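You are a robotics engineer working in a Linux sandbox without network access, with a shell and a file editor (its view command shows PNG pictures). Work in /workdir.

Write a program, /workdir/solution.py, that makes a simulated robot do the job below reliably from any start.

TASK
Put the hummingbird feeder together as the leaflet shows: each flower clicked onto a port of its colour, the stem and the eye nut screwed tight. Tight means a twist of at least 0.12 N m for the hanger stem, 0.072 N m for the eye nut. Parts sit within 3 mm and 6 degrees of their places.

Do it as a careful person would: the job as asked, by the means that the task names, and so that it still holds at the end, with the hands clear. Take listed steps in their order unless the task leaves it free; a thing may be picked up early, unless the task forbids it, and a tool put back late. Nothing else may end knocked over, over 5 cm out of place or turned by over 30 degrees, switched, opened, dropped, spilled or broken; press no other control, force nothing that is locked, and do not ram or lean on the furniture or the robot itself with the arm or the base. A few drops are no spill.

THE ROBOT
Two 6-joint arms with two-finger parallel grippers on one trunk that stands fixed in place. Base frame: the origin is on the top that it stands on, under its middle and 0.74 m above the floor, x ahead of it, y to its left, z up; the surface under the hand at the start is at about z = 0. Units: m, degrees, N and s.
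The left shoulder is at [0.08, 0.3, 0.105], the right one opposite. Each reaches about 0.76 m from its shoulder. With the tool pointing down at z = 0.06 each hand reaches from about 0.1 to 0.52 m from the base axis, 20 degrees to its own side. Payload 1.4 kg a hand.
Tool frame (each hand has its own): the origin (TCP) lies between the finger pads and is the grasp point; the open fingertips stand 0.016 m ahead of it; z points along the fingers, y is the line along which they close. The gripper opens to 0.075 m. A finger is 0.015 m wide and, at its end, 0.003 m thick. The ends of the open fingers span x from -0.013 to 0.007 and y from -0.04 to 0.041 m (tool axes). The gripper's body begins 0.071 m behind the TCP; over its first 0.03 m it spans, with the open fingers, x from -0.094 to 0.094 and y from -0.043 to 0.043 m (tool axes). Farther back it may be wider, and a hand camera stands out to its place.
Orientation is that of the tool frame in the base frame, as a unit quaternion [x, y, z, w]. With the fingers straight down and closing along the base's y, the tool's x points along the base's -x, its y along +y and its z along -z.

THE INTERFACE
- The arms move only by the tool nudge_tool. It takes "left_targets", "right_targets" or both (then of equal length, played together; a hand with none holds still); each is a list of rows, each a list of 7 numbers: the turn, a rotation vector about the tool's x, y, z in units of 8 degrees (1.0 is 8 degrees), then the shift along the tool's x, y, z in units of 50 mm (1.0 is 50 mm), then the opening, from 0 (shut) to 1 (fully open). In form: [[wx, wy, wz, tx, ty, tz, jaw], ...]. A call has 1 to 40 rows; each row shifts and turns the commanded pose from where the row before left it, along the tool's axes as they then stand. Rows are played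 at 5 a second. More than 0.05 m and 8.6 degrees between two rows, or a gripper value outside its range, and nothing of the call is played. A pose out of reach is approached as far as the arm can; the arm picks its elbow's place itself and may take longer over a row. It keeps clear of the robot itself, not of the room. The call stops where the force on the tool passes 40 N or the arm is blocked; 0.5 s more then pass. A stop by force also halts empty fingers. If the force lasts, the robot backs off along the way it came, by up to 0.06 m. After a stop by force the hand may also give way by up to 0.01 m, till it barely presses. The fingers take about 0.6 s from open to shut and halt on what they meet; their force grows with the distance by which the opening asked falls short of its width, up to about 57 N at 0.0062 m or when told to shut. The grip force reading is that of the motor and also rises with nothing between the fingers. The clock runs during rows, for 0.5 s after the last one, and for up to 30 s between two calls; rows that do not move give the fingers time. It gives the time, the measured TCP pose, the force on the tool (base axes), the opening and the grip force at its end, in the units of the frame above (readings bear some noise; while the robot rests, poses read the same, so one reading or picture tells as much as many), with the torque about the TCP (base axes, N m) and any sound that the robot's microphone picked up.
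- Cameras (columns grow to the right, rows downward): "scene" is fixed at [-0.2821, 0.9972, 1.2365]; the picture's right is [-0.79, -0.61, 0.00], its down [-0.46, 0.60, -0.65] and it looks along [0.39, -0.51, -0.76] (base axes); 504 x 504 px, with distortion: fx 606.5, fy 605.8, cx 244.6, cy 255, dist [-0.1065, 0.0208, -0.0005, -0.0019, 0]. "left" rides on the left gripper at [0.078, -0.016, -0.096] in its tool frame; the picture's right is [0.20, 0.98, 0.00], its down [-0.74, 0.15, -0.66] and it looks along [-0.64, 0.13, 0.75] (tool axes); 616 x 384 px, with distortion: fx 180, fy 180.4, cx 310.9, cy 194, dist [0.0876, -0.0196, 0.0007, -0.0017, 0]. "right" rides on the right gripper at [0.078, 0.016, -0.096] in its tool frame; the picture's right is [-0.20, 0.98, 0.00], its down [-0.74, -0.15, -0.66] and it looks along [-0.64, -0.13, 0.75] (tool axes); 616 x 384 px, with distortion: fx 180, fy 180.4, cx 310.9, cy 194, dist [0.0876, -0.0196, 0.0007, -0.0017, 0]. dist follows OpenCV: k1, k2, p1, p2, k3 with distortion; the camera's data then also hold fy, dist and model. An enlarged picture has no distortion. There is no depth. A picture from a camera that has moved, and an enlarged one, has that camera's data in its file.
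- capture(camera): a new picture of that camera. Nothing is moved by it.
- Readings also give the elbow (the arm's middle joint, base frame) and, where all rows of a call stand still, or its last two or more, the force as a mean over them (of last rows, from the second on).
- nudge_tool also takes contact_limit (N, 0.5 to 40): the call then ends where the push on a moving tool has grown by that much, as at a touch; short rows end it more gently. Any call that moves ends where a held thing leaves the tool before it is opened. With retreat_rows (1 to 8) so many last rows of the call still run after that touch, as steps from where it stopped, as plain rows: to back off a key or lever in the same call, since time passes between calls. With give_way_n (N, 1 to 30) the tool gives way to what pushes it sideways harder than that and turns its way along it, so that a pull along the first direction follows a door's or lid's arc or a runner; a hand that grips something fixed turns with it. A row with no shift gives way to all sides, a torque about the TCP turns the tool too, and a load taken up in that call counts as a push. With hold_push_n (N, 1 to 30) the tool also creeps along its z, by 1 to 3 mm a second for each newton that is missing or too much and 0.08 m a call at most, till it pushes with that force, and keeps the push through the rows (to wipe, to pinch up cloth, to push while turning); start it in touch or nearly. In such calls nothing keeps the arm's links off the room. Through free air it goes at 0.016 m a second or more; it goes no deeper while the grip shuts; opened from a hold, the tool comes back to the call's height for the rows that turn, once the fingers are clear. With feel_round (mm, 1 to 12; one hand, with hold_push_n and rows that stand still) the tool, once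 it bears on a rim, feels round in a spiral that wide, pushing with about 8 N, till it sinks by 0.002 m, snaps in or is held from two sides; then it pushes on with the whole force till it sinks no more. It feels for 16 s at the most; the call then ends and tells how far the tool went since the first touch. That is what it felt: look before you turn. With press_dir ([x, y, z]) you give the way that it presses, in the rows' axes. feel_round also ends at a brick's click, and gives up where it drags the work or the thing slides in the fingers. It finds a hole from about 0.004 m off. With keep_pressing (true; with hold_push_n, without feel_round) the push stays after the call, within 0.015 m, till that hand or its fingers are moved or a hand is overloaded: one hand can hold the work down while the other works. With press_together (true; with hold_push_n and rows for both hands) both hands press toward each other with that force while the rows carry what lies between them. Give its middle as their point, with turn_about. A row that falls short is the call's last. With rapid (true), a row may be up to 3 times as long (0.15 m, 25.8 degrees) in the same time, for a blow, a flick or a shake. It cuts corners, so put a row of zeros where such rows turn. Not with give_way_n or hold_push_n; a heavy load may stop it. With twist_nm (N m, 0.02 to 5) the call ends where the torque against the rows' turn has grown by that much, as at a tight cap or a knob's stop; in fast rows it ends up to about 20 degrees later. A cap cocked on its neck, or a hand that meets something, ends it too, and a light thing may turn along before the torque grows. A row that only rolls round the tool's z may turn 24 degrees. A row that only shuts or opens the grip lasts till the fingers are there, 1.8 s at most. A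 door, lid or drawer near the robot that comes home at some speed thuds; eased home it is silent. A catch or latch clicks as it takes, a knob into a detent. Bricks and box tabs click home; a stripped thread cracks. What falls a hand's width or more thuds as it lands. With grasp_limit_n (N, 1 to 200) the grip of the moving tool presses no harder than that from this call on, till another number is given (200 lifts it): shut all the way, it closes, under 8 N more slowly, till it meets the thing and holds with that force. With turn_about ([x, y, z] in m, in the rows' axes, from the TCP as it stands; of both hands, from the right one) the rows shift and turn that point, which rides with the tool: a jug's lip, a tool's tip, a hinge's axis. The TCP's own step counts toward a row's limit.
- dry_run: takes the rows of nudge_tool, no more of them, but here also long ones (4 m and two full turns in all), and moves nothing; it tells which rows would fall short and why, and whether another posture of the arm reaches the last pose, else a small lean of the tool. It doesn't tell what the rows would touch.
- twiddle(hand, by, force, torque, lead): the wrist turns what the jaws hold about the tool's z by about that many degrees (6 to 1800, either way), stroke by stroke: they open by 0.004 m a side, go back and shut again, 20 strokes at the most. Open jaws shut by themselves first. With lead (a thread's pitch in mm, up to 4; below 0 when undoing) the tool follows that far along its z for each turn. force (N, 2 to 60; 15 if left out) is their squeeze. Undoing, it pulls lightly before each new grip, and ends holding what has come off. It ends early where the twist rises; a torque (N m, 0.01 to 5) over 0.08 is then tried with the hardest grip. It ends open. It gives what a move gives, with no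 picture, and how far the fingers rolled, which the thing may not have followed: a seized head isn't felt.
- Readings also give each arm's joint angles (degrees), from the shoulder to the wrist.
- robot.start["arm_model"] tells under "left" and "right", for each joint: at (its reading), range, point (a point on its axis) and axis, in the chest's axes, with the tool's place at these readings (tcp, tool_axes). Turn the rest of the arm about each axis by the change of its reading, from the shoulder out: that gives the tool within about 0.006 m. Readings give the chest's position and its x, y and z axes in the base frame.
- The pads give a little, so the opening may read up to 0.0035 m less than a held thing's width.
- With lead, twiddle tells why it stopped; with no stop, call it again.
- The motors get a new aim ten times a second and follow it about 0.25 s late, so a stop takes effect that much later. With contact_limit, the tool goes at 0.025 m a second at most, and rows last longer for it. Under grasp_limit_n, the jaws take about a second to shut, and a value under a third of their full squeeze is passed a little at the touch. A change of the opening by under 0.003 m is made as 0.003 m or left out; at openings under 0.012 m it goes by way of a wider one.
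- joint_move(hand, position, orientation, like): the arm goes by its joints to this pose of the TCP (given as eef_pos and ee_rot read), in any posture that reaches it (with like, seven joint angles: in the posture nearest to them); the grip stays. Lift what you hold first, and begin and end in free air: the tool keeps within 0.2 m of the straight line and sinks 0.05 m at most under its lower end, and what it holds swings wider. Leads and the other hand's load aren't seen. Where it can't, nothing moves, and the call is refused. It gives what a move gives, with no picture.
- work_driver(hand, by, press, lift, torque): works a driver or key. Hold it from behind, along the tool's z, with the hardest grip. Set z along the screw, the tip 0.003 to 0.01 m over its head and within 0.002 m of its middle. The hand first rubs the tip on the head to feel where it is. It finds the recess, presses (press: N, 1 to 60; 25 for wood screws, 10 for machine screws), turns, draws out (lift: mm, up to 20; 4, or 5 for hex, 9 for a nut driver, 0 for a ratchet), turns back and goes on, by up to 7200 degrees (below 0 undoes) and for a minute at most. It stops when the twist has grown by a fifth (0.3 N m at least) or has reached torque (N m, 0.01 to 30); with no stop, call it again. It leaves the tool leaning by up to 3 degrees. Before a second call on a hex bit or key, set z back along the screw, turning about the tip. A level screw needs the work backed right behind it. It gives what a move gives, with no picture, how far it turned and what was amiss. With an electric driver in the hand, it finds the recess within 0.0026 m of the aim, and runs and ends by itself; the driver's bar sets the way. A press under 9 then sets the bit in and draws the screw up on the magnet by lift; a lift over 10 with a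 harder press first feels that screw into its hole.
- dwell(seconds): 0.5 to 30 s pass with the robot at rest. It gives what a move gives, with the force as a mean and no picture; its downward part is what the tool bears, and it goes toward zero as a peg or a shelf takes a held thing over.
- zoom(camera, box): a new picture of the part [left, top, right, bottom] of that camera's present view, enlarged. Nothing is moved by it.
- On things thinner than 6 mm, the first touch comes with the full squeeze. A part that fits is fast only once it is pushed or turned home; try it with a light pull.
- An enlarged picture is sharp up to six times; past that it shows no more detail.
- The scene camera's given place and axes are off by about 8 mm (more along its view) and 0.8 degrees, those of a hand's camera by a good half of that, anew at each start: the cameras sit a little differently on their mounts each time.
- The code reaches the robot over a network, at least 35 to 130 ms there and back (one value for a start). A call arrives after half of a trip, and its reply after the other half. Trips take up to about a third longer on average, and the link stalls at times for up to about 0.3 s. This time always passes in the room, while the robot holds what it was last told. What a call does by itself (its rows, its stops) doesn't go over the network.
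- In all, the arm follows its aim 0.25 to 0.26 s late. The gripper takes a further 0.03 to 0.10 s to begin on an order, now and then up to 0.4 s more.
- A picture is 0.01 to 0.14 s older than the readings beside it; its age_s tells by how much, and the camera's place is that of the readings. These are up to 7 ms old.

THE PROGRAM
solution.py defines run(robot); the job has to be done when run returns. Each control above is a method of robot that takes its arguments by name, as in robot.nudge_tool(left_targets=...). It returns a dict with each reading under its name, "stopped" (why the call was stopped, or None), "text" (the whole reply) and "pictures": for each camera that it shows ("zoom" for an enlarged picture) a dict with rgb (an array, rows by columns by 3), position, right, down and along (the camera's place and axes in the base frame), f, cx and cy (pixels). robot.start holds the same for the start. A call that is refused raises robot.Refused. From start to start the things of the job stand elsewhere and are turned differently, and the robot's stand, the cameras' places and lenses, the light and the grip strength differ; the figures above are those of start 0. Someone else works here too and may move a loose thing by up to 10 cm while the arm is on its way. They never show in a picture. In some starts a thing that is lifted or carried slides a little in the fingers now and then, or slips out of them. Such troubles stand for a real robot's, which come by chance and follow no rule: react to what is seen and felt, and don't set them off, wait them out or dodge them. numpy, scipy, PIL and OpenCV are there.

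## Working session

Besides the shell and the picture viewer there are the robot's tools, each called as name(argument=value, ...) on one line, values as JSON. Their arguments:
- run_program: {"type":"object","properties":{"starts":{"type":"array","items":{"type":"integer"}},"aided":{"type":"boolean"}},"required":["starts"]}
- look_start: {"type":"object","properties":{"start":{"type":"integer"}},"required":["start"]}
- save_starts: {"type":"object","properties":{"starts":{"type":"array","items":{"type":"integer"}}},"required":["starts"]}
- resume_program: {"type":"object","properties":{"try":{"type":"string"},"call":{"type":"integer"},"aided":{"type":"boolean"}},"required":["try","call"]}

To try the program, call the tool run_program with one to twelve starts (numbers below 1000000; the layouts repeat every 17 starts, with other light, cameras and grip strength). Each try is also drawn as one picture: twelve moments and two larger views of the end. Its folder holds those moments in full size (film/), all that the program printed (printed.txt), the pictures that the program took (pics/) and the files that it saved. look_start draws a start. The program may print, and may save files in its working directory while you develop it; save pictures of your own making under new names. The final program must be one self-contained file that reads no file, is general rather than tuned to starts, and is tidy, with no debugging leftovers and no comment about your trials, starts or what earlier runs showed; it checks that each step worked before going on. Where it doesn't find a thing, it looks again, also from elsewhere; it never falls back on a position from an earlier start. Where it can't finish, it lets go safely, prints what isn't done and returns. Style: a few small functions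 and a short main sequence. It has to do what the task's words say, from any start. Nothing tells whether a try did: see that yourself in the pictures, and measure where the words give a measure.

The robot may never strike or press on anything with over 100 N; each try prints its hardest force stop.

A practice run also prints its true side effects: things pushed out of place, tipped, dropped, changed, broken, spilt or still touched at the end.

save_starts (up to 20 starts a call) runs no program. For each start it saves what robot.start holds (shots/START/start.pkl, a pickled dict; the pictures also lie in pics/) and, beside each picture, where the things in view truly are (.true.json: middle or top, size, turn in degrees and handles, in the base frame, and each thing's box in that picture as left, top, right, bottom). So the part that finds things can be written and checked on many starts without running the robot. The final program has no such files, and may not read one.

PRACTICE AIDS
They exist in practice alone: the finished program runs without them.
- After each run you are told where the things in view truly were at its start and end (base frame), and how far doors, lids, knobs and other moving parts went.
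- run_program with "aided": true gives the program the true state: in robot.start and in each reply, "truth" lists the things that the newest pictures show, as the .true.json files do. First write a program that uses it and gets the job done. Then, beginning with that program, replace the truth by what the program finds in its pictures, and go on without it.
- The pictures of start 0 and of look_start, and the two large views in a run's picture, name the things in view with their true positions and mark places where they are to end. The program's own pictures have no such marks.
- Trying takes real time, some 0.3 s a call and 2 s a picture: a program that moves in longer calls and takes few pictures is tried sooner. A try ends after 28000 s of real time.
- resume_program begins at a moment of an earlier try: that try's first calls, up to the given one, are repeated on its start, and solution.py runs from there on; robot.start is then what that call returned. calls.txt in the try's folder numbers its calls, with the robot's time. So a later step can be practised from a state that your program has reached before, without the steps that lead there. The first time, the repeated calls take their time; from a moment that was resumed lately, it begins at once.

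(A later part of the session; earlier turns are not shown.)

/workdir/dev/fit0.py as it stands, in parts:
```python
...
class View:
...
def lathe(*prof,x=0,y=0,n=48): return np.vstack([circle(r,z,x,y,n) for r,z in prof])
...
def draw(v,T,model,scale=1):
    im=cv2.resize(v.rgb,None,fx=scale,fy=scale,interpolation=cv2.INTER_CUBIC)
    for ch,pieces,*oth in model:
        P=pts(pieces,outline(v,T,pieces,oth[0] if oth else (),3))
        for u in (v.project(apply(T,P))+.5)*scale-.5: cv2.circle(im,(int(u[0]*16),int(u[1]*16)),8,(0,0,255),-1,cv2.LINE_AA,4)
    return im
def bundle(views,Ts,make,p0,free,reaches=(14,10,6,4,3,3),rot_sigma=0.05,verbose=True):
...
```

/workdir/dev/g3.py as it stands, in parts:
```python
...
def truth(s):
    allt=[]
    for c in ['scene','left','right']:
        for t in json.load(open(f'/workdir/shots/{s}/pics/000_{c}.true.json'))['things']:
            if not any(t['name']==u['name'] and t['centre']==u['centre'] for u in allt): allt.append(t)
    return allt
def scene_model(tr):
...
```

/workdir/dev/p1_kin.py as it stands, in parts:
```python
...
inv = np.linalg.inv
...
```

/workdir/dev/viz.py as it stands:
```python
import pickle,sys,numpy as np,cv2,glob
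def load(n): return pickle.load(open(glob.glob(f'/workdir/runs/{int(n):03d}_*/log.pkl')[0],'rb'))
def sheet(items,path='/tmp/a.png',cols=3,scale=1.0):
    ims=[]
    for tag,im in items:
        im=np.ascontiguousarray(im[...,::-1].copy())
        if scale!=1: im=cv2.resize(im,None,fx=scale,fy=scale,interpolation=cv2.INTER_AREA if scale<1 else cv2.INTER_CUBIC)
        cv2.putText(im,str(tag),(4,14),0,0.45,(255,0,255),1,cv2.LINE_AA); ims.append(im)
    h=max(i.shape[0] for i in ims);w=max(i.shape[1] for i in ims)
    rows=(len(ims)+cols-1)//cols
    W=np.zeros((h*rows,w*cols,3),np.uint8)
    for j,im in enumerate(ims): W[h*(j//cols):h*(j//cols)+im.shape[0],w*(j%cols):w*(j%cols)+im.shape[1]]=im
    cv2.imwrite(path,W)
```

run_program(starts=[5,9,2])

```text
start 5: the program ran to its end; ended at 55 s after 66 calls; force stops 0; side effects: none; picture: runs/007_start5/film.png
truly, at the start (base frame, m): nectar basin middle [0.257, 0.265, 0.042], turned -97.0 degrees; perch ring middle [0.136, 0.527, 0.006], turned 65.0 degrees; feeder cover middle [0.185, 0.057, 0.011], turned -103.0 degrees; sealing ring middle [0.031, 0.749, 0.004], turned -169.0 degrees; rain guard middle [0.522, 0.183, 0.014], turned 138.0 degrees; ant moat middle [0.454, 0.007, 0.013], turned 89.0 degrees; yellow feeding flower middle [0.304, -0.275, 0.006], turned 73.0 degrees; white feeding flower middle [0.252, -0.17, 0.006], turned -89.0 degrees; white feeding flower middle [0.259, -0.081, 0.006], turned -89.0 degrees; yellow feeding flower middle [0.141, -0.117, 0.006], turned 165.0 degrees; white feeding flower middle [0.419, -0.205, 0.006], turned 9.0 degrees; hanger stem middle [0.322, 0.574, 0.061], turned -96.0 degrees; eye nut middle [0.387, 0.729, 0.013], turned -171.0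 degrees; leaflet middle [0.558, 0.52, 0.133], turned -89.0 degrees; notched upright middle [0.315, -0.665, 0.043], turned -82.0 degrees; green treat drum middle [0.205, -0.675, 0.019], turned -83.0 degrees
truly, at the end (base frame, m): nectar basin middle [0.257, 0.265, 0.042], turned -97.0 degrees; perch ring middle [0.136, 0.527, 0.006], turned 65.0 degrees; feeder cover middle [0.185, 0.057, 0.011], turned -103.0 degrees; sealing ring middle [0.031, 0.749, 0.004], turned -169.0 degrees; rain guard middle [0.522, 0.183, 0.014], turned 138.0 degrees; ant moat middle [0.454, 0.007, 0.013], turned 89.0 degrees; yellow feeding flower middle [0.304, -0.275, 0.006], turned 73.0 degrees; white feeding flower middle [0.252, -0.17, 0.006], turned -89.0 degrees; yellow feeding flower middle [0.333, -0.064, 0.006], turned 46.0 degrees; white feeding flower middle [0.259, -0.081, 0.006], turned -89.0 degrees; yellow feeding flower middle [0.141, -0.117, 0.006], turned 165.0 degrees; white feeding flower middle [0.419, -0.205, 0.006], turned 9.0 degrees; hanger stem middle [0.322, 0.574, 0.061], turned -96.0 degrees; eye nut middle [0.387, 0.729, 0.013], turned -171.0 degrees; notched upright middle [0.315, -0.665, 0.043], turned -82.0 degrees; green treat drum middle [0.205, -0.675, 0.019], turned -83.0 degrees
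SHORT left [11.1 -0.1  1.1  3.  -0.1 -1.7] None ['left hand out of reach, approached as far as the arm can: row 7 (row 7: the arm would meet the other arm; short by 0.01 m and 2.0 degrees)', "left joints allow a turn about the tool's z of: [0.0, -120.0]", "right joints allow a turn about the tool's z of: [120.0, -120.0]"]
SHORT right [-10.6  -0.3   0.8   0.6  -2.2  -0.4] None ['left hand out of reach, approached as far as the arm can: row 7 (row 7: the arm would meet the other arm; short by 0.01 m and 2.0 degrees)', "left joints allow a turn about the tool's z of: [0.0, -120.0]", "right joints allow a turn about the tool's z of: [120.0, -120.0]"]
SHORT left [-1.1  0.8  1.2 -5.2 -0.9  4.3] None ["left joints allow a turn about the tool's z of: [130.0, -120.0]", "right joints allow a turn about the tool's z of: [120.0, -120.0]"]

start 9: the program ran to its end; ended at 64 s after 66 calls; force stops 0; side effects: none; picture: runs/007_start9/film.png
truly, at the start (base frame, m): nectar basin middle [0.304, -0.192, 0.042], turned -92.0 degrees; perch ring middle [0.26, 0.026, 0.006], turned 83.0 degrees; feeder cover middle [0.294, -0.401, 0.011], turned -76.0 degrees; sealing ring middle [0.176, 0.238, 0.004], turned 22.0 degrees; rain guard middle [0.524, -0.335, 0.014], turned 99.0 degrees; ant moat middle [0.469, -0.53, 0.013], turned 43.0 degrees; yellow feeding flower middle [0.129, -0.469, 0.006], turned -29.0 degrees; white feeding flower middle [0.315, -0.61, 0.006], turned -117.0 degrees; yellow feeding flower middle [0.394, -0.613, 0.006], turned 153.0 degrees; white feeding flower middle [0.027, -0.61, 0.006], turned 121.0 degrees; yellow feeding flower middle [0.303, -0.542, 0.006], turned -93.0 degrees; white feeding flower middle [0.122,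 -0.619, 0.006], turned 170.0 degrees; hanger stem middle [0.487, 0.229, 0.061], turned -56.0 degrees; eye nut middle [0.277, 0.287, 0.013], turned -5.0 degrees; leaflet middle [0.63, 0.039, 0.133], turned -87.0 degrees
truly, at the end (base frame, m): nectar basin middle [0.304, -0.192, 0.042], turned -92.0 degrees; perch ring middle [0.26, 0.026, 0.006], turned 83.0 degrees; feeder cover middle [0.294, -0.401, 0.011], turned -76.0 degrees; sealing ring middle [0.176, 0.238, 0.004], turned 22.0 degrees; rain guard middle [0.524, -0.335, 0.014], turned 99.0 degrees; ant moat middle [0.469, -0.53, 0.013], turned 43.0 degrees; yellow feeding flower middle [0.129, -0.469, 0.006], turned -29.0 degrees; white feeding flower middle [0.315, -0.61, 0.006], turned -117.0 degrees; yellow feeding flower middle [0.394, -0.613, 0.006], turned 153.0 degrees; white feeding flower middle [0.027, -0.61, 0.006], turned 121.0 degrees; yellow feeding flower middle [0.303, -0.542, 0.006], turned -93.0 degrees; white feeding flower middle [0.122, -0.619, 0.006], turned 170.0 degrees; hanger stem middle [0.487, 0.229, 0.061], turned -56.0 degrees; eye nut middle [0.277, 0.287, 0.013], turned -5.0 degrees; leaflet middle [0.63, 0.039, 0.133], turned -87.0 degrees
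SHORT left [11.2  0.1  0.9 -1.8 -1.3 -0.9] None ['left hand out of reach, approached as far as the arm can: row 7 (row 7: the arm would meet the other arm; short by 0.008 m and 2.0 degrees)', "left joints allow a turn about the tool's z of: [0.0, -120.0]", "right joints allow a turn about the tool's z of: [120.0, -120.0]"]
SHORT right [-10.5   1.3   1.6  -1.5  -2.   -0.6] None ['left hand out of reach, approached as far as the arm can: row 7 (row 7: the arm would meet the other arm; short by 0.008 m and 2.0 degrees)', "left joints allow a turn about the tool's z of: [0.0, -120.0]", "right joints allow a turn about the tool's z of: [120.0, -120.0]"]

start 2: the program ran to its end; ended at 64 s after 66 calls; force stops 0; side effects: none; picture: runs/007_start2/film.png
truly, at the start (base frame, m): nectar basin middle [0.274, 0.04, 0.042], turned -68.0 degrees; perch ring middle [0.303, 0.274, 0.006], turned 89.0 degrees; feeder cover middle [0.278, -0.187, 0.011], turned 91.0 degrees; sealing ring middle [0.144, 0.43, 0.004], turned -49.0 degrees; rain guard middle [0.551, -0.089, 0.014], turned -136.0 degrees; ant moat middle [0.412, -0.296, 0.013], turned -16.0 degrees; yellow feeding flower middle [0.435, -0.421, 0.006], turned -79.0 degrees; white feeding flower middle [0.151, -0.265, 0.006], turned 47.0 degrees; yellow feeding flower middle [0.212, -0.308, 0.006], turned -4.0 degrees; white feeding flower middle [0.537, -0.29, 0.006], turned -71.0 degrees; yellow feeding flower middle [0.221, -0.372, 0.006], turned -177.0 degrees; white feeding flower middle [0.101, -0.061, 0.006], turned 81.0 degrees; hanger stem middle [0.308, 0.418, 0.061], turned -119.0 degrees; eye nut middle [0.231, 0.486, 0.013], turned 149.0 degrees; leaflet middle [0.574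, 0.27, 0.133], turned -100.0 degrees
truly, at the end (base frame, m): nectar basin middle [0.274, 0.04, 0.042], turned -68.0 degrees; perch ring middle [0.303, 0.274, 0.006], turned 89.0 degrees; feeder cover middle [0.278, -0.187, 0.011], turned 91.0 degrees; sealing ring middle [0.144, 0.43, 0.004], turned -49.0 degrees; rain guard middle [0.551, -0.089, 0.014], turned -136.0 degrees; ant moat middle [0.412, -0.296, 0.013], turned -16.0 degrees; yellow feeding flower middle [0.435, -0.421, 0.006], turned -79.0 degrees; white feeding flower middle [0.151, -0.265, 0.006], turned 47.0 degrees; yellow feeding flower middle [0.212, -0.308, 0.006], turned -4.0 degrees; white feeding flower middle [0.537, -0.29, 0.006], turned -71.0 degrees; yellow feeding flower middle [0.221, -0.372, 0.006], turned -177.0 degrees; white feeding flower middle [0.101, -0.061, 0.006], turned 81.0 degrees; hanger stem middle [0.308, 0.418, 0.061], turned -119.0 degrees; eye nut middle [0.231, 0.486, 0.013], turned 149.0 degrees; leaflet middle [0.574, 0.27, 0.133], turned -100.0 degrees
SHORT left [11.6 -1.   1.9  3.9 -0.5 -1.6] None ['left hand out of reach, approached as far as the arm can: row 7 (row 7: the arm would meet the other arm; short by 0.009 m and 2.0 degrees)', "left joints allow a turn about the tool's z of: [0.0, -120.0]", "right joints allow a turn about the tool's z of: [120.0, -120.0]"]
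SHORT right [-11.5   0.1  -0.1   2.3  -2.4   0.1] None ['left hand out of reach, approached as far as the arm can: row 7 (row 7: the arm would meet the other arm; short by 0.009 m and 2.0 degrees)', "left joints allow a turn about the tool's z of: [0.0, -120.0]", "right joints allow a turn about the tool's z of: [120.0, -120.0]"]
SHORT left [-1.8  2.9  0.  -6.5 -0.6  4.3] None ["left joints allow a turn about the tool's z of: [130.0, -120.0]", "right joints allow a turn about the tool's z of: [120.0, -130.0]"]
SHORT right [ 3.5  0.7  1.7 -4.6  2.4 -2. ] None ["left joints allow a turn about the tool's z of: [130.0, -120.0]", "right joints allow a turn about the tool's z of: [120.0, -130.0]"]
```

```bash
cd /workdir/dev; ls ../runs
```

```text
002_start0
003_start0
004_start12
005_start12
006_start12
007_start2
007_start5
007_start9
```

```bash
cd /workdir/dev; cat > g4.py <<'EOF'
from g3 import *
L=load(4); res=pickle.load(open('pnp4.pkl','rb')); tr=truth(12)
M0,_=scene_model([t for t in tr if t['name'] in('feeder cover','rain guard')])
def views(name):
    R=[r for r in res if r['tag'].startswith(name)]
    return [View(L[r['k']+1]['pic']) for r in R],[np.linalg.inv(r['true']) for r in R]
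mm=lambda p:(lambda k:p[k]*1e-3)
out=[]
def basin(p):
    m=mm(p); k=dict(x=.255+m('x'),y=-.001+m('y'))
    return [('light',[lathe((m('rl'),m('zl0')),(m('rl'),m('zl')),n=96,**k),lathe((m('ro'),m('zl')),(m('ro'),m('zr')),n=96,**k)]),('dark',[lathe((m('ri'),m('zr')),n=96,**k)]),('brass',[lathe((m('rs'),m('zs')),(m('rs'),m('zt')),**k)])]
V,Ts=views('nectar basin')
idx=[1,2,5,6,7,8]; V=[V[i] for i in idx];Ts=[Ts[i] for i in idx]
def vis(M,v,T): return M
p=dict(x=0,y=0,rl=83,zl0=25,zl=27,ro=75.5,ri=72,zr=40,rs=3,zs=42,zt=84)
p,Ts=bundle(V,Ts,lambda p:basin(p)+M0[-1:]+M0[:1],p,['x','y','zl0','zl','ro','ri','zr','zs','rs'],reaches=(6,6,6,5,4,3,3,2),rot_sigma=.003)
out+=[('basin',draw(v,T,basin(p))) for v,T in list(zip(V,Ts))[1:4]]
def ring(p):
    m=mm(p); a=np.arange(37)*np.pi/18; b=np.arange(12)*np.pi/6; o=np.array([.317,.245,0])
    tube=[o+np.stack([(m('R')+m('t')*np.cos(b))*np.cos(x),(m('R')+m('t')*np.cos(b))*np.sin(x),m('zc')+m('t')*np.sin(b)],1) for x in a]
    band=[o+np.array([[r*np.cos(x),r*np.sin(x),z] for r in(m('bi'),m('bo')) for z in(m('b0'),m('b1'))]) for x in a]
    return [('red',[np.vstack(s[i:i+2]) for s in(tube,band) for i in range(36)])]
V,Ts=views('perch ring'); V2,T2=views('nectar basin'); V+=[V2[7]]; Ts+=[T2[7]]
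p=dict(R=100.5,t=3.5,zc=3.5,bi=76.5,bo=81,b0=0,b1=11)
p,Ts=bundle(V,Ts,ring,p,['R','zc','bi','bo','b1'],reaches=(5,5,4,3,3,2),rot_sigma=.003)
out+=[('ring',draw(v,T,ring(p))) for v,T in zip(V,Ts)]
sheet(out)
EOF
time python3 g4.py
```

```text
n 1917 med 0.158 {'x': -0.04, 'y': 0.9, 'zl0': 27.12, 'zl': 30.35, 'ro': 74.22, 'ri': 70.69, 'zr': 42.65, 'zs': 42.19, 'rs': 2.65}
n 900 med 0.147 {'R': 126.24, 'zc': 2.67, 'bi': 94.79, 'bo': 99.3, 'b1': 12.08}
real	0m13.876s
user	0m20.501s
sys	0m0.207s
```

View /tmp/a.png

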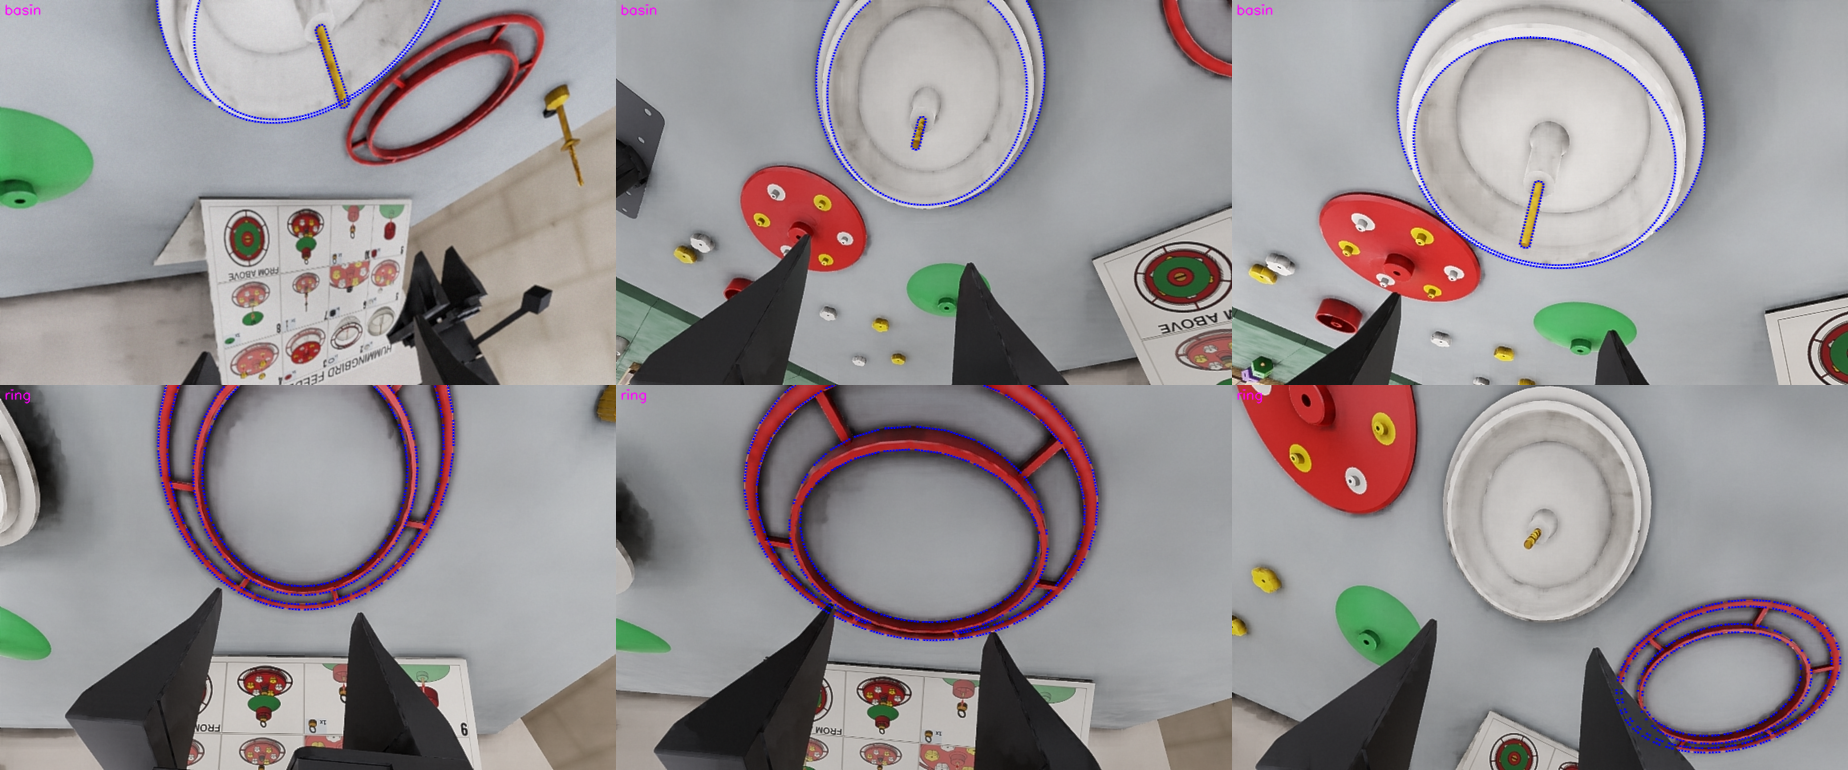

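```bash
cd /workdir; ls; ls dev runs; cat dev/p1_kin.py; cat dev/p4_motion0.py
```

```text
dev
pics
runs
shots
solution.py
start0
dev:
e1.py
e2.py
e3.py
explib.py
fit0.py
g1.py
g2.py
g3.py
g4.py
kin.py
p1_kin.py
p4_motion0.py
pnp4.pkl
viz.py

runs:
002_start0
003_start0
004_start12
005_start12
006_start12
007_start2
007_start5
007_start9
import itertools

import cv2
import numpy as np
from scipy.ndimage import gaussian_filter1d, map_coordinates
from scipy.spatial.transform import Rotation

# ------------------------------------------------------------------ geometry

MM = 1e-3
DEG = np.pi / 180
UP = np.array([0.0, 0.0, 1.0])


def rot(axis, angle):
    """Rotation about axis 0, 1 or 2 (x, y, z); a stack of them for an array of angles."""
    c, s = np.cos(angle), np.sin(angle)
    i, j = (axis + 1) % 3, (axis + 2) % 3
    R = np.zeros(np.shape(angle) + (3, 3))
    R[..., axis, axis] = 1
    R[..., i, i], R[..., i, j], R[..., j, i], R[..., j, j] = c, -s, s, c
    return R


def turn(vector):
    return Rotation.from_rotvec(vector).as_matrix()


def turn_vector(R):
    return Rotation.from_matrix(R).as_rotvec()


def unit(v):
    return np.asarray(v, float) / np.linalg.norm(v, axis=-1, keepdims=True)


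def pose(p=(0, 0, 0), R=np.eye(3)):
    T = np.zeros(np.shape(R)[:-2] + (4, 4))
    T[..., :3, :3], T[..., :3, 3], T[..., 3, 3] = R, p, 1
    return T


inv = np.linalg.inv


def apply(T, points):
    return np.asarray(points) @ np.swapaxes(T[..., :3, :3], -1, -2) + (T[:3, 3] if T.ndim == 2 else T[:, None, :3, 3])


def nudged(T, x):
    """T shifted by x[:3] and turned about its own origin by x[3:], both in the outer frame."""
    return pose(T[:3, 3] + x[:3], turn(x[3:]) @ T[:3, :3])


def lifted(T, height):
    return pose(UP * height) @ T


def swung(T, centre, angle, axis=UP):
    """T turned about the line through centre."""
    return pose(centre, turn(axis * angle)) @ pose(-np.asarray(centre)) @ T


def heading(v):
    return np.arctan2(v[1], v[0])


def wrapped(angle, period=2 * np.pi):
    return (angle + period / 2) % period - period / 2


def slant(a, b=UP):
    return np.arccos(np.clip(np.dot(a, b), -1, 1))


# ---------------------------------------------------------------- kinematics
# Joints are in radians from the posture with the upper arm upright and the tool pointing down.

SIDE = {"left": 1.0, "right": -1.0}
TOOL_DOWN = np.diag([-1.0, 1.0, -1.0])
WRIST_TO_TCP = np.array([0.044, 0.0, 0.1663])
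JOINT_LOW = np.array([-140, -84, -85, -175, -84, -114]) * DEG
JOINT_HIGH = np.array([140, 114, 82, -3.5, 84, 114]) * DEG


def arm_base(hand):
    return np.array([0.06, 0.3 * SIDE[hand], 0.0])


def skeleton(hand, q):
    """Shoulder, elbow, forearm end and wrist centre, and the tool pose, for one posture or a stack."""
    q = np.asarray(q).T
    swing = rot(2, q[0])
    hand_axes = swing @ rot(1, q[1] + q[2] + q[3])
    shoulder = arm_base(hand) + swing @ [0.02, 0, 0.105]
    elbow = shoulder + swing @ rot(1, q[1]) @ [0, 0, 0.264]
    knuckle = elbow + swing @ rot(1, q[1] + q[2]) @ [0.245, 0, 0.06]
    wrist = knuckle + hand_axes @ [0, 0, -0.074]
    R = hand_axes @ rot(0, q[4]) @ rot(2, q[5]) @ TOOL_DOWN
    return shoulder, elbow, knuckle, wrist, pose(wrist + R @ WRIST_TO_TCP, R)


def forward(hand, q):
    return skeleton(hand, q)[-1]


def inverse(hand, T):
    """Joints for a tool pose; NaN where it lies beyond the arm's length."""
    wrist = T[:3, 3] - T[:3, :3] @ WRIST_TO_TCP - arm_base(hand)
    swing = heading(wrist)
    M = rot(2, -swing) @ T[:3, :3] @ TOOL_DOWN
    pitch, side, roll = np.arctan2(M[0, 2], M[2, 2]), -np.arcsin(np.clip(M[1, 2], -1, 1)), np.arctan2(M[1, 0], M[1, 1])
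    x = np.hypot(wrist[0], wrist[1]) - 0.02 + 0.074 * np.sin(pitch)
    z = wrist[2] - 0.105 + 0.074 * np.cos(pitch)
    upper, fore = 0.264, np.hypot(0.245, 0.06)
    c = (x * x + z * z - upper ** 2 - fore ** 2) / (2 * upper * fore)
    if abs(c) > 0.97:
        return np.full(6, np.nan)
    bend = np.arccos(c)
    shoulder = np.arctan2(x, z) - np.arctan2(fore * np.sin(bend), upper + fore * c)
    elbow = bend - np.arctan2(0.245, 0.06)
    return np.array([swing, shoulder, elbow, pitch - shoulder - elbow, side, roll])


def joint_margin(q):
    """Degrees left to the nearest joint limit over all postures q; negative when out of reach."""
    q = np.asarray(q)
    return -90.0 if np.isnan(q).any() else min((q - JOINT_LOW).min(), (JOINT_HIGH - q).min()) / DEG


def tool_axes(yaw, lean):
    """Tool that points down and, by lean, toward the heading yaw; the camera is then behind and below."""
    return rot(2, yaw) @ rot(1, -lean) @ TOOL_DOWN


def bearing(hand, point):
    return heading(np.asarray(point)[:2] - arm_base(hand)[:2])
FRICTION = np.array([0.28, 0.95, 0.85, 0.8, 0.58, 0.75]) * DEG
import pickle
LOG=[]
def hand_spheres(hand, width):
    y = width / 2
    finger = [(0, y + .002, .011, .005), (-.003, y + .004, -.004, .01), (-.008, y + .008, -.025, .015),
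              (-.01, y + .012, -.052, .019), (-.04, y + .012, -.054, .019), (-.075, y + .01, -.066, .016), (-.044, .03, -.082, .033)]
    s = SIDE[hand]
    body = [(-.044, 0, -.12, .035), (-.044, 0, -.17, .055), (.04, -.008 * s, -.11, .013), (.085, -.017 * s, -.104, .022)]
    return np.array(finger + [(a, -b, c, r) for a, b, c, r in finger] + body)
def self_clear(hand,qs):
    sh,el,kn,wr,T=skeleton(hand,np.atleast_2d(qs)); S=hand_spheres(hand,.075); P=apply(T,S[:,:3]); r=S[:,3]
    def seg(a,b,rad):
        a=np.broadcast_to(a,(len(P),3))[:,None]; b=np.broadcast_to(b,(len(P),3))[:,None]; d=b-a
        t=np.clip(((P-a)*d).sum(-1)/(d*d).sum(-1),0,1)
        return (np.linalg.norm(P-a-t[...,None]*d,axis=-1)-r-rad).min()
    return min(seg(arm_base(hand),sh,.055),seg(sh,el,.04),seg(np.zeros(3),np.array([-.17,0,.56]),.055))
class Arm:
    def __init__(s,robot,hand):
        s.robot,s.hand,s.jaw=robot,hand,1.0; s.read(robot.start); s.aim=s.q.copy(); s.dir=np.zeros(6)
    def read(s,r):
        s.r=r; j,k=r[s.hand+'_joint angles'],SIDE[s.hand]
        s.q=np.array([-k*j[0],j[1],j[3]-90,j[4]-90,k*(j[5]-90),k*j[6]])*DEG
    def rows(s,qs):
        rest,rows=s.q,[]
        for q in qs:
            mv=abs(q-rest)>.1*DEG; s.dir=np.where(mv,np.sign(q-rest),s.dir)
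            aim=np.where(mv,q+FRICTION*s.dir,s.aim); rest=np.where(mv,q,rest)
            d=inv(forward(s.hand,s.aim))@forward(s.hand,aim); s.aim=aim
            rows.append([*map(float,turn_vector(d[:3,:3])/(8*DEG)),*map(float,d[:3,3]/.05),s.jaw])
        return rows
    def log(s,tag,**k): LOG.append(dict(hand=s.hand,tag=tag,q=s.q,aim=s.aim,dir=s.dir,r={a:b for a,b in s.r.items() if a!='pictures'},cmd=None,**k))
    def shot(s,tag):
        p=s.robot.capture(camera=s.hand)['pictures'][s.hand]; s.log(tag,pic=p); return p
    def zoom(s,tag,c,z):
        w,h=616/z,384/z; x=min(max(c[0]-w/2,0),616-w); y=min(max(c[1]-h/2,0),384-h)
        p=s.robot.zoom(camera=s.hand,box=[x,y,x+w,y+h])['pictures']['zoom']; s.log(tag,pic=p); return p
def steps(hand,q0,q1):
    T=forward(hand,np.linspace(q0,q1,9)); d=np.linalg.norm(np.diff(T[:,:3,3],axis=0),axis=1).max()*8
    a=max(np.linalg.norm(turn_vector(x[:3,:3].T@y[:3,:3])) for x,y in zip(T,T[1:]))*8
    return int(max(d/.06,a/(13*DEG)))+2
def go(pairs,tag=''):
    n=max(steps(A.hand,A.q,q) for A,q in pairs); u=np.arange(1,n+1)/n; u=u-np.sin(2*np.pi*u)/(2*np.pi)*.6
    q0=[A.q for A,q in pairs]
    r=pairs[0][0].robot.nudge_tool(rapid=True,**{A.hand+'_targets':A.rows([A.q+(q-A.q)*x for x in u]+[q]) for A,q in pairs})
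    for (A,q),p in zip(pairs,q0):
        A.read(r); A.log(tag,goal=q)
        if abs(A.q-q).max()>3*DEG: print('SHORT',A.hand,np.round((A.q-q)/DEG,1),r['stopped'],[l for l in r['text'].split('\n') if not l.startswith(('left_','right_','chest','time'))])
        A.aim=np.where((abs(A.q-p)>1.5*DEG)|(abs(A.q-q).max()>3*DEG),A.q+FRICTION*A.dir,A.aim)
    return r
def save(): pickle.dump(LOG,open('log.pkl','wb'))
```

```bash
cd /workdir; cat dev/fit0.py; cat dev/viz.py; cat dev/g3.py; cat dev/e3.py
```

```text
import cv2
from kin import *
from scipy.optimize import least_squares
from scipy.ndimage import map_coordinates, gaussian_filter1d
class View:
    def __init__(s,pic):
        s.rgb=pic['rgb']; s.f=np.array([pic['f'],pic.get('fy',pic['f'])]); s.c=np.array([pic['cx'],pic['cy']]); s.dist=np.array(pic.get('dist',[0]*5),float)
        R=Rotation.from_matrix(np.array([pic['right'],pic['down'],pic['along']]).T).as_matrix(); s.T=pose(R,pic['position'])
        im=s.rgb.astype(np.float32); R_,G,B=im[...,0],im[...,1],im[...,2]
        s.ch={'red':R_-G,'green':G-R_,'yellow':G-B,'light':(R_+G+B)/3,'dark':-(R_+G+B)/3,'port':G,'brass':R_-B}
    def project(s,P):
        x,y=P[...,0]/P[...,2],P[...,1]/P[...,2]; r2=x*x+y*y; k=s.dist
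        g=1+k[0]*r2+k[1]*r2*r2
        return np.stack([x*g+2*k[2]*x*y+k[3]*(r2+2*x*x),y*g+k[2]*(r2+2*y*y)+2*k[3]*x*y],-1)*s.f+s.c
def circle(r,z,x=0,y=0,n=48):
    a=np.arange(n)*2*np.pi/n
    return np.stack([x+r*np.cos(a),y+r*np.sin(a),np.full(n,z*1.0)],1)
def lathe(*prof,x=0,y=0,n=48): return np.vstack([circle(r,z,x,y,n) for r,z in prof])
def outline(v,T,pieces,others=(),step=5):
    """samples on the union's silhouette as (piece, i, j, t), normals"""
    uv=[v.project(apply(T,p)) for p in list(pieces)+list(others)]
    hulls=[cv2.convexHull(u.astype(np.float32),returnPoints=False)[:,0] for u in uv]
    out=[]
    for k,(u,h) in enumerate(zip(uv[:len(pieces)],hulls)):
        h2=np.roll(h,-1); d=u[h2]-u[h]; l=np.linalg.norm(d,axis=1); cum=np.r_[0,np.cumsum(l)]
        n=max(10,int(cum[-1]/step)); s_=(np.arange(n)+.5)*cum[-1]/n
        e=np.searchsorted(cum,s_)-1; t=(s_-cum[e])/l[e]
        pt=u[h[e]]+d[e]*t[:,None]; N=np.stack([d[e,1],-d[e,0]],1)/l[e,None]
        if ((pt-u.mean(0))*N).sum()<0: N=-N
        ok=np.ones(n,bool)
        for m,(u2,hh) in enumerate(zip(uv,hulls)):
            if m!=k:
                poly=u2[hh].astype(np.float32)
                ok&=np.array([cv2.pointPolygonTest(poly,(float(p[0]),float(p[1])),True)<(-1.5) for p in pt+N*.5])
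        out.append((k,h[e][ok],h2[e][ok],t[ok],N[ok]))
    return out
def pts(pieces,out): return np.vstack([pieces[k][i]*(1-t[:,None])+pieces[k][j]*t[:,None] for k,i,j,t,N in out])
def edges(v,ch,uv,N,reach,minstep=12,avoid=True):
    s=np.arange(-reach-2,reach+2.01,.5); P=uv[:,None]+N[:,None]*s[None,:,None]
    prof=map_coordinates(v.ch[ch],[P[...,1],P[...,0]],order=1,mode='nearest')
    g=-gaussian_filter1d(prof,2,axis=1,order=1)*2
    w=g*np.exp(-.5*(s/(reach*1.0))**2); k=np.argmax(w[:,2:-2],1)+2; r=np.arange(len(k))
    for _ in range(2): k=np.clip(k+np.where(g[r,k+1]>g[r,k],1,np.where(g[r,k-1]>g[r,k],-1,0)),1,len(s)-2)
    a,b,c=g[r,k-1],g[r,k],g[r,k+1]; off=s[k]+.5*np.clip(.5*(a-c)/np.minimum(a-2*b+c,-1e-6),-1,1)
    q=uv+N*off[:,None]; H,W=v.rgb.shape[:2]
    ok=(b>minstep/3)&(q[:,0]>3)&(q[:,0]<W-4)&(q[:,1]>3)&(q[:,1]<H-4)
    if avoid and ch!='dark':
        o=q+N*3; ok&=map_coordinates(v.rgb.max(2),[o[:,1],o[:,0]],order=0,mode='nearest')>62
    return q,ok
def moved(T,x): return pose(Rotation.from_rotvec(x[3:]).as_matrix()@T[:3,:3],T[:3,3]+x[:3])
def draw(v,T,model,scale=1):
    im=cv2.resize(v.rgb,None,fx=scale,fy=scale,interpolation=cv2.INTER_CUBIC)
    for ch,pieces,*oth in model:
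        P=pts(pieces,outline(v,T,pieces,oth[0] if oth else (),3))
        for u in (v.project(apply(T,P))+.5)*scale-.5: cv2.circle(im,(int(u[0]*16),int(u[1]*16)),8,(0,0,255),-1,cv2.LINE_AA,4)
    return im
def bundle(views,Ts,make,p0,free,reaches=(14,10,6,4,3,3),rot_sigma=0.05,verbose=True):
    p=dict(p0); Ts=list(Ts); T0=[T.copy() for T in Ts]
    for it,reach in enumerate(reaches):
        M=make(p); obs=[]
        for v,T in zip(views,Ts):
            o=[]
            for ch,pieces,*oth in M:
                out=outline(v,T,pieces,oth[0] if oth else ()); P=pts(pieces,out); N=np.vstack([x[4] for x in out])
                if len(P)==0: o.append(None); continue
                q,ok=edges(v,ch,v.project(apply(T,P)),N,reach); o.append((out,q,N,ok))
            obs.append(o)
        fr=free if it>=min(2,len(reaches)-1) else []
        def res(x):
            pp=dict(p); pp.update({k:p[k]+x[6*len(Ts)+i] for i,k in enumerate(fr)}); M=make(pp); R=[]
            for n,(v,T,o) in enumerate(zip(views,Ts,obs)):
                T=moved(T,x[6*n:6*n+6]*[1e-3,1e-3,1e-3,1e-2,1e-2,1e-2])
                for m,ob in zip(M,o):
                    if ob is None: continue
                    out,q,N,ok=ob; R.append(((v.project(apply(T,pts(m[1],out)))-q)*N).sum(1)[ok])
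                R.append(rotvec(T[:3,:3]@T0[n][:3,:3].T)/rot_sigma)
            R.append(x[6*len(Ts):]/5)
            return np.concatenate(R)
        r=least_squares(res,np.zeros(6*len(Ts)+len(fr)),loss='cauchy',f_scale=max(.5,reach/4),max_nfev=12,diff_step=None)
        Ts=[moved(T,r.x[6*n:6*n+6]*[1e-3,1e-3,1e-3,1e-2,1e-2,1e-2]) for n,T in enumerate(Ts)]
        p.update({k:p[k]+r.x[6*len(Ts)+i] for i,k in enumerate(fr)})
    if verbose: print('n',len(r.fun),'med',np.median(abs(r.fun)).round(3),{k:round(float(p[k]),2) for k in free})
    return p,Ts
def blob_shift(v,T,mask,centre):
    n,lab,st,ce=cv2.connectedComponentsWithStats(mask.astype(np.uint8))
    P=apply(T,centre); u=v.project(P)
    k=min([i for i in range(1,n) if st[i,4]>300],key=lambda i:np.linalg.norm(ce[i]-u)/np.sqrt(st[i,4]))
    T=T.copy(); T[:2,3]+=(ce[k]-u)/v.f*P[2]; return T
import pickle,sys,numpy as np,cv2,glob
def load(n): return pickle.load(open(glob.glob(f'/workdir/runs/{int(n):03d}_*/log.pkl')[0],'rb'))
def sheet(items,path='/tmp/a.png',cols=3,scale=1.0):
    ims=[]
    for tag,im in items:
        im=np.ascontiguousarray(im[...,::-1].copy())
        if scale!=1: im=cv2.resize(im,None,fx=scale,fy=scale,interpolation=cv2.INTER_AREA if scale<1 else cv2.INTER_CUBIC)
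        cv2.putText(im,str(tag),(4,14),0,0.45,(255,0,255),1,cv2.LINE_AA); ims.append(im)
    h=max(i.shape[0] for i in ims);w=max(i.shape[1] for i in ims)
    rows=(len(ims)+cols-1)//cols
    W=np.zeros((h*rows,w*cols,3),np.uint8)
    for j,im in enumerate(ims): W[h*(j//cols):h*(j//cols)+im.shape[0],w*(j%cols):w*(j%cols)+im.shape[1]]=im
    cv2.imwrite(path,W)
from fit0 import *
from viz import *
import sys,json
np.set_printoptions(precision=2,suppress=True,linewidth=200)
def truth(s):
    allt=[]
    for c in ['scene','left','right']:
        for t in json.load(open(f'/workdir/shots/{s}/pics/000_{c}.true.json'))['things']:
            if not any(t['name']==u['name'] and t['centre']==u['centre'] for u in allt): allt.append(t)
    return allt
def scene_model(tr):
    M=[];I=[]
    for t in tr:
        x,y,_=t['centre']; n=t['name']; W=pose(rot_z(np.radians(t['yaw'])),[x,y,0]); w=lambda P:apply(W,P)
        if n=='feeder cover':
            M.append(('red',[w(lathe((.077,0),(.079,.0025),(.076,.006),n=96))],[w(lathe((.013,.022)))])); I.append(('red',w(lathe((.07,.005),(.035,.005),n=12))))
            for a in np.radians(np.arange(6)*60+30): M.append(('port',[w(lathe((.0102,.006),x=.053*np.cos(a),y=.053*np.sin(a))),w(lathe((.0035,.006),(.0035,.014),x=.053*np.cos(a),y=.053*np.sin(a)))]))
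        if n=='rain guard': M.append(('green',[w(lathe((.06,0),(.06,.001),(.012,.019),n=96)),w(lathe((.012,.019),(.012,.028)))])); I.append(('green',w(lathe((.052,.004),n=24))))
        if n=='ant moat': M.append(('red',[w(lathe((.026,0),(.028,.0015),(.028,.026)))])); I.append(('red',w(lathe((.024,.024),(.024,.004),n=6))))
        if n=='hanger stem': M.append(('brass',[w(q) for q in [lathe((.012,0),(.013,.001),(.013,.013),(.004,.018)),lathe((.004,.018),(.004,.066)),lathe((.004,.064),(.011,.068),(.011,.070)),lathe((.003,.07),(.003,.121))]])); I.append(('brass',w(lathe((.008,.007),n=6))))
        if n=='yellow feeding flower': I.append(('brass',w(lathe((.008,.008),n=6)))); M.append(('brass',[w(lathe((.0132,0.001),(.0132,.010)))]))
        if n=='nectar basin': I.append(('brass',w(np.array([[0,0,z] for z in (.05,.06,.07,.08)])))); M.append(('brass',[w(lathe((.003,.043),(.003,.084)))]))
        if n=='perch ring': M.append(('red',[w(lathe((.104,.0035),(.103,.001),(.103,.006),n=96))])); I.append(('red',w(lathe((.1005,.0035),(.08,.008),n=16))))
    return M,I
def solve(v,M,I):
    T=np.linalg.inv(v.T); H,W=v.rgb.shape[:2]
    B={c:cv2.GaussianBlur(np.clip(v.ch[c],0,80),(0,0),2*v.f[0]/180) for c in('red','green','brass')}
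    def vis(T,P):
        Q=apply(T,P); return (Q[:,2]>.03)&(np.hypot(Q[:,0],Q[:,1])<1.9*Q[:,2])
    I=[(c,P[vis(T,P)]) for c,P in I]
    def score(x):
        S=moved(np.eye(4),x)@T; s=0
        for c,P in I:
            if len(P): u=v.project(apply(S,P)); s+=map_coordinates(B[c],[u[:,1],u[:,0]],order=1,cval=30).sum()
        return s
    rng=np.random.default_rng(0); mu=np.zeros(6); sd=np.array([.008]*3+[.04]*3)
    for it in range(10):
        X=mu+rng.normal(size=(150,6))*sd; s=np.array([score(x)-15*((x/np.array([.012]*3+[.05]*3))**2).sum() for x in X]); b=X[np.argsort(-s)[:20]]; mu=b.mean(0); sd=b.std(0)*1.15
    T=moved(np.eye(4),mu)@T
    M=[m for m in M if vis(T,np.vstack(m[1])).all()]
    for reach in (5,4,3,2,2):
        PP,QQ,NN=[],[],[]
        for ch,pieces,*oth in M:
            out=outline(v,T,pieces,oth[0] if oth else (),3); P=pts(pieces,out); N=np.vstack([x[4] for x in out])
            if len(P)==0: continue
            q,ok=edges(v,ch,v.project(apply(T,P)),N,reach*v.f[0]/180,20); PP.append(P[ok]);QQ.append(q[ok]);NN.append(N[ok])
        P,Q,N=np.vstack(PP),np.vstack(QQ),np.vstack(NN)
        r=least_squares(lambda x:((v.project(apply(moved(np.eye(4),x)@T,P))-Q)*N).sum(1),np.zeros(6),loss='cauchy',f_scale=.5,x_scale=[.01]*3+[.05]*3)
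        T=moved(np.eye(4),r.x)@T
    C=np.linalg.inv(r.jac.T@r.jac+1e-6*np.eye(6))
    return T,M,np.median(abs(r.fun)),len(P),C
if __name__=='__main__':
    L=load(sys.argv[1]); M,I=scene_model(truth(int(sys.argv[2]))); out=[];res=[]
    for k,e in enumerate(L):
        if 'pic' in e and 'dist' in e['pic']:
            v=View(e['pic'])
            try: T,M2,med,n,C=solve(v,M,I)
            except Exception as ex: print(e['tag'],ex); continue
            Tc=np.linalg.inv(T); h=e['hand']
            print(h[0],'%-24s'%e['tag'],n,'%.2f'%med,'dp',(Tc[:3,3]-v.T[:3,3])*1e3,'dr',np.degrees(rotvec(Tc[:3,:3]@v.T[:3,:3].T)),'sd %.1f %.2f'%(np.sqrt(np.trace(C[:3,:3]))*1e3,np.degrees(np.sqrt(np.trace(C[3:,3:])))))
            res.append(dict(k=k,hand=h,tag=e['tag'],true=Tc,read=v.T,r=e['r'],med=med,n=n,C=C,cmd=e['cmd'])); out.append((e['tag'],draw(v,T,M2)))
    pickle.dump(res,open(f'pnp{sys.argv[1]}.pkl','wb')); sheet(out[1::4][:9])
def run(robot):
    L,R=Arm(robot,'left'),Arm(robot,'right'); rng=np.random.default_rng(int(robot.start['pictures']['scene']['f']*10))
    try:
        for A in (L,R): A.zoom('tips',[311,172],3.5)
        go([(A,inverse(A.hand,pose(A.r[A.hand+'_eef_pos']+np.array([0,0,.08]),tool_axes(bearing(A.hand,A.r[A.hand+'_eef_pos']),25*DEG))) ) for A in (L,R)])
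        for az in (-75,-30,15,60,100):
            go([(A,np.array([SIDE[A.hand]*az,-8,-12,-6,0,0])*DEG) for A in (L,R)],'survey')
            for A in (L,R): A.shot('survey')
        for k in range(16):
            pairs=[]
            for A in (L,R):
                while True:
                    az=rng.uniform(-60,50)*DEG*SIDE[A.hand]; r=rng.uniform(.15,.42); p=arm_base(A.hand)+[r*np.cos(az),r*np.sin(az),rng.uniform(.15,.22) if A is L else rng.uniform(.115,.2)]
                    if p[0]>.36 or p[1]*SIDE[A.hand]<.13: continue
                    q=inverse(A.hand,pose(p,tool_axes(az+rng.uniform(-100,100)*DEG,rng.uniform(-5,35)*DEG)))
                    if joint_margin(q)<0: continue
                    path=np.linspace(A.q,q,12); T=forward(A.hand,path)
                    if self_clear(A.hand,path)>.015 and T[:,2,3].min()>(.148 if A is L else .112) and T[:,0,3].max()<.4 and skeleton(A.hand,q)[3][1]*SIDE[A.hand]>.13: break
                pairs.append((A,q))
            go(pairs,'rand')
            for A in (L,R): A.shot('rand')
    finally:
        save()
```

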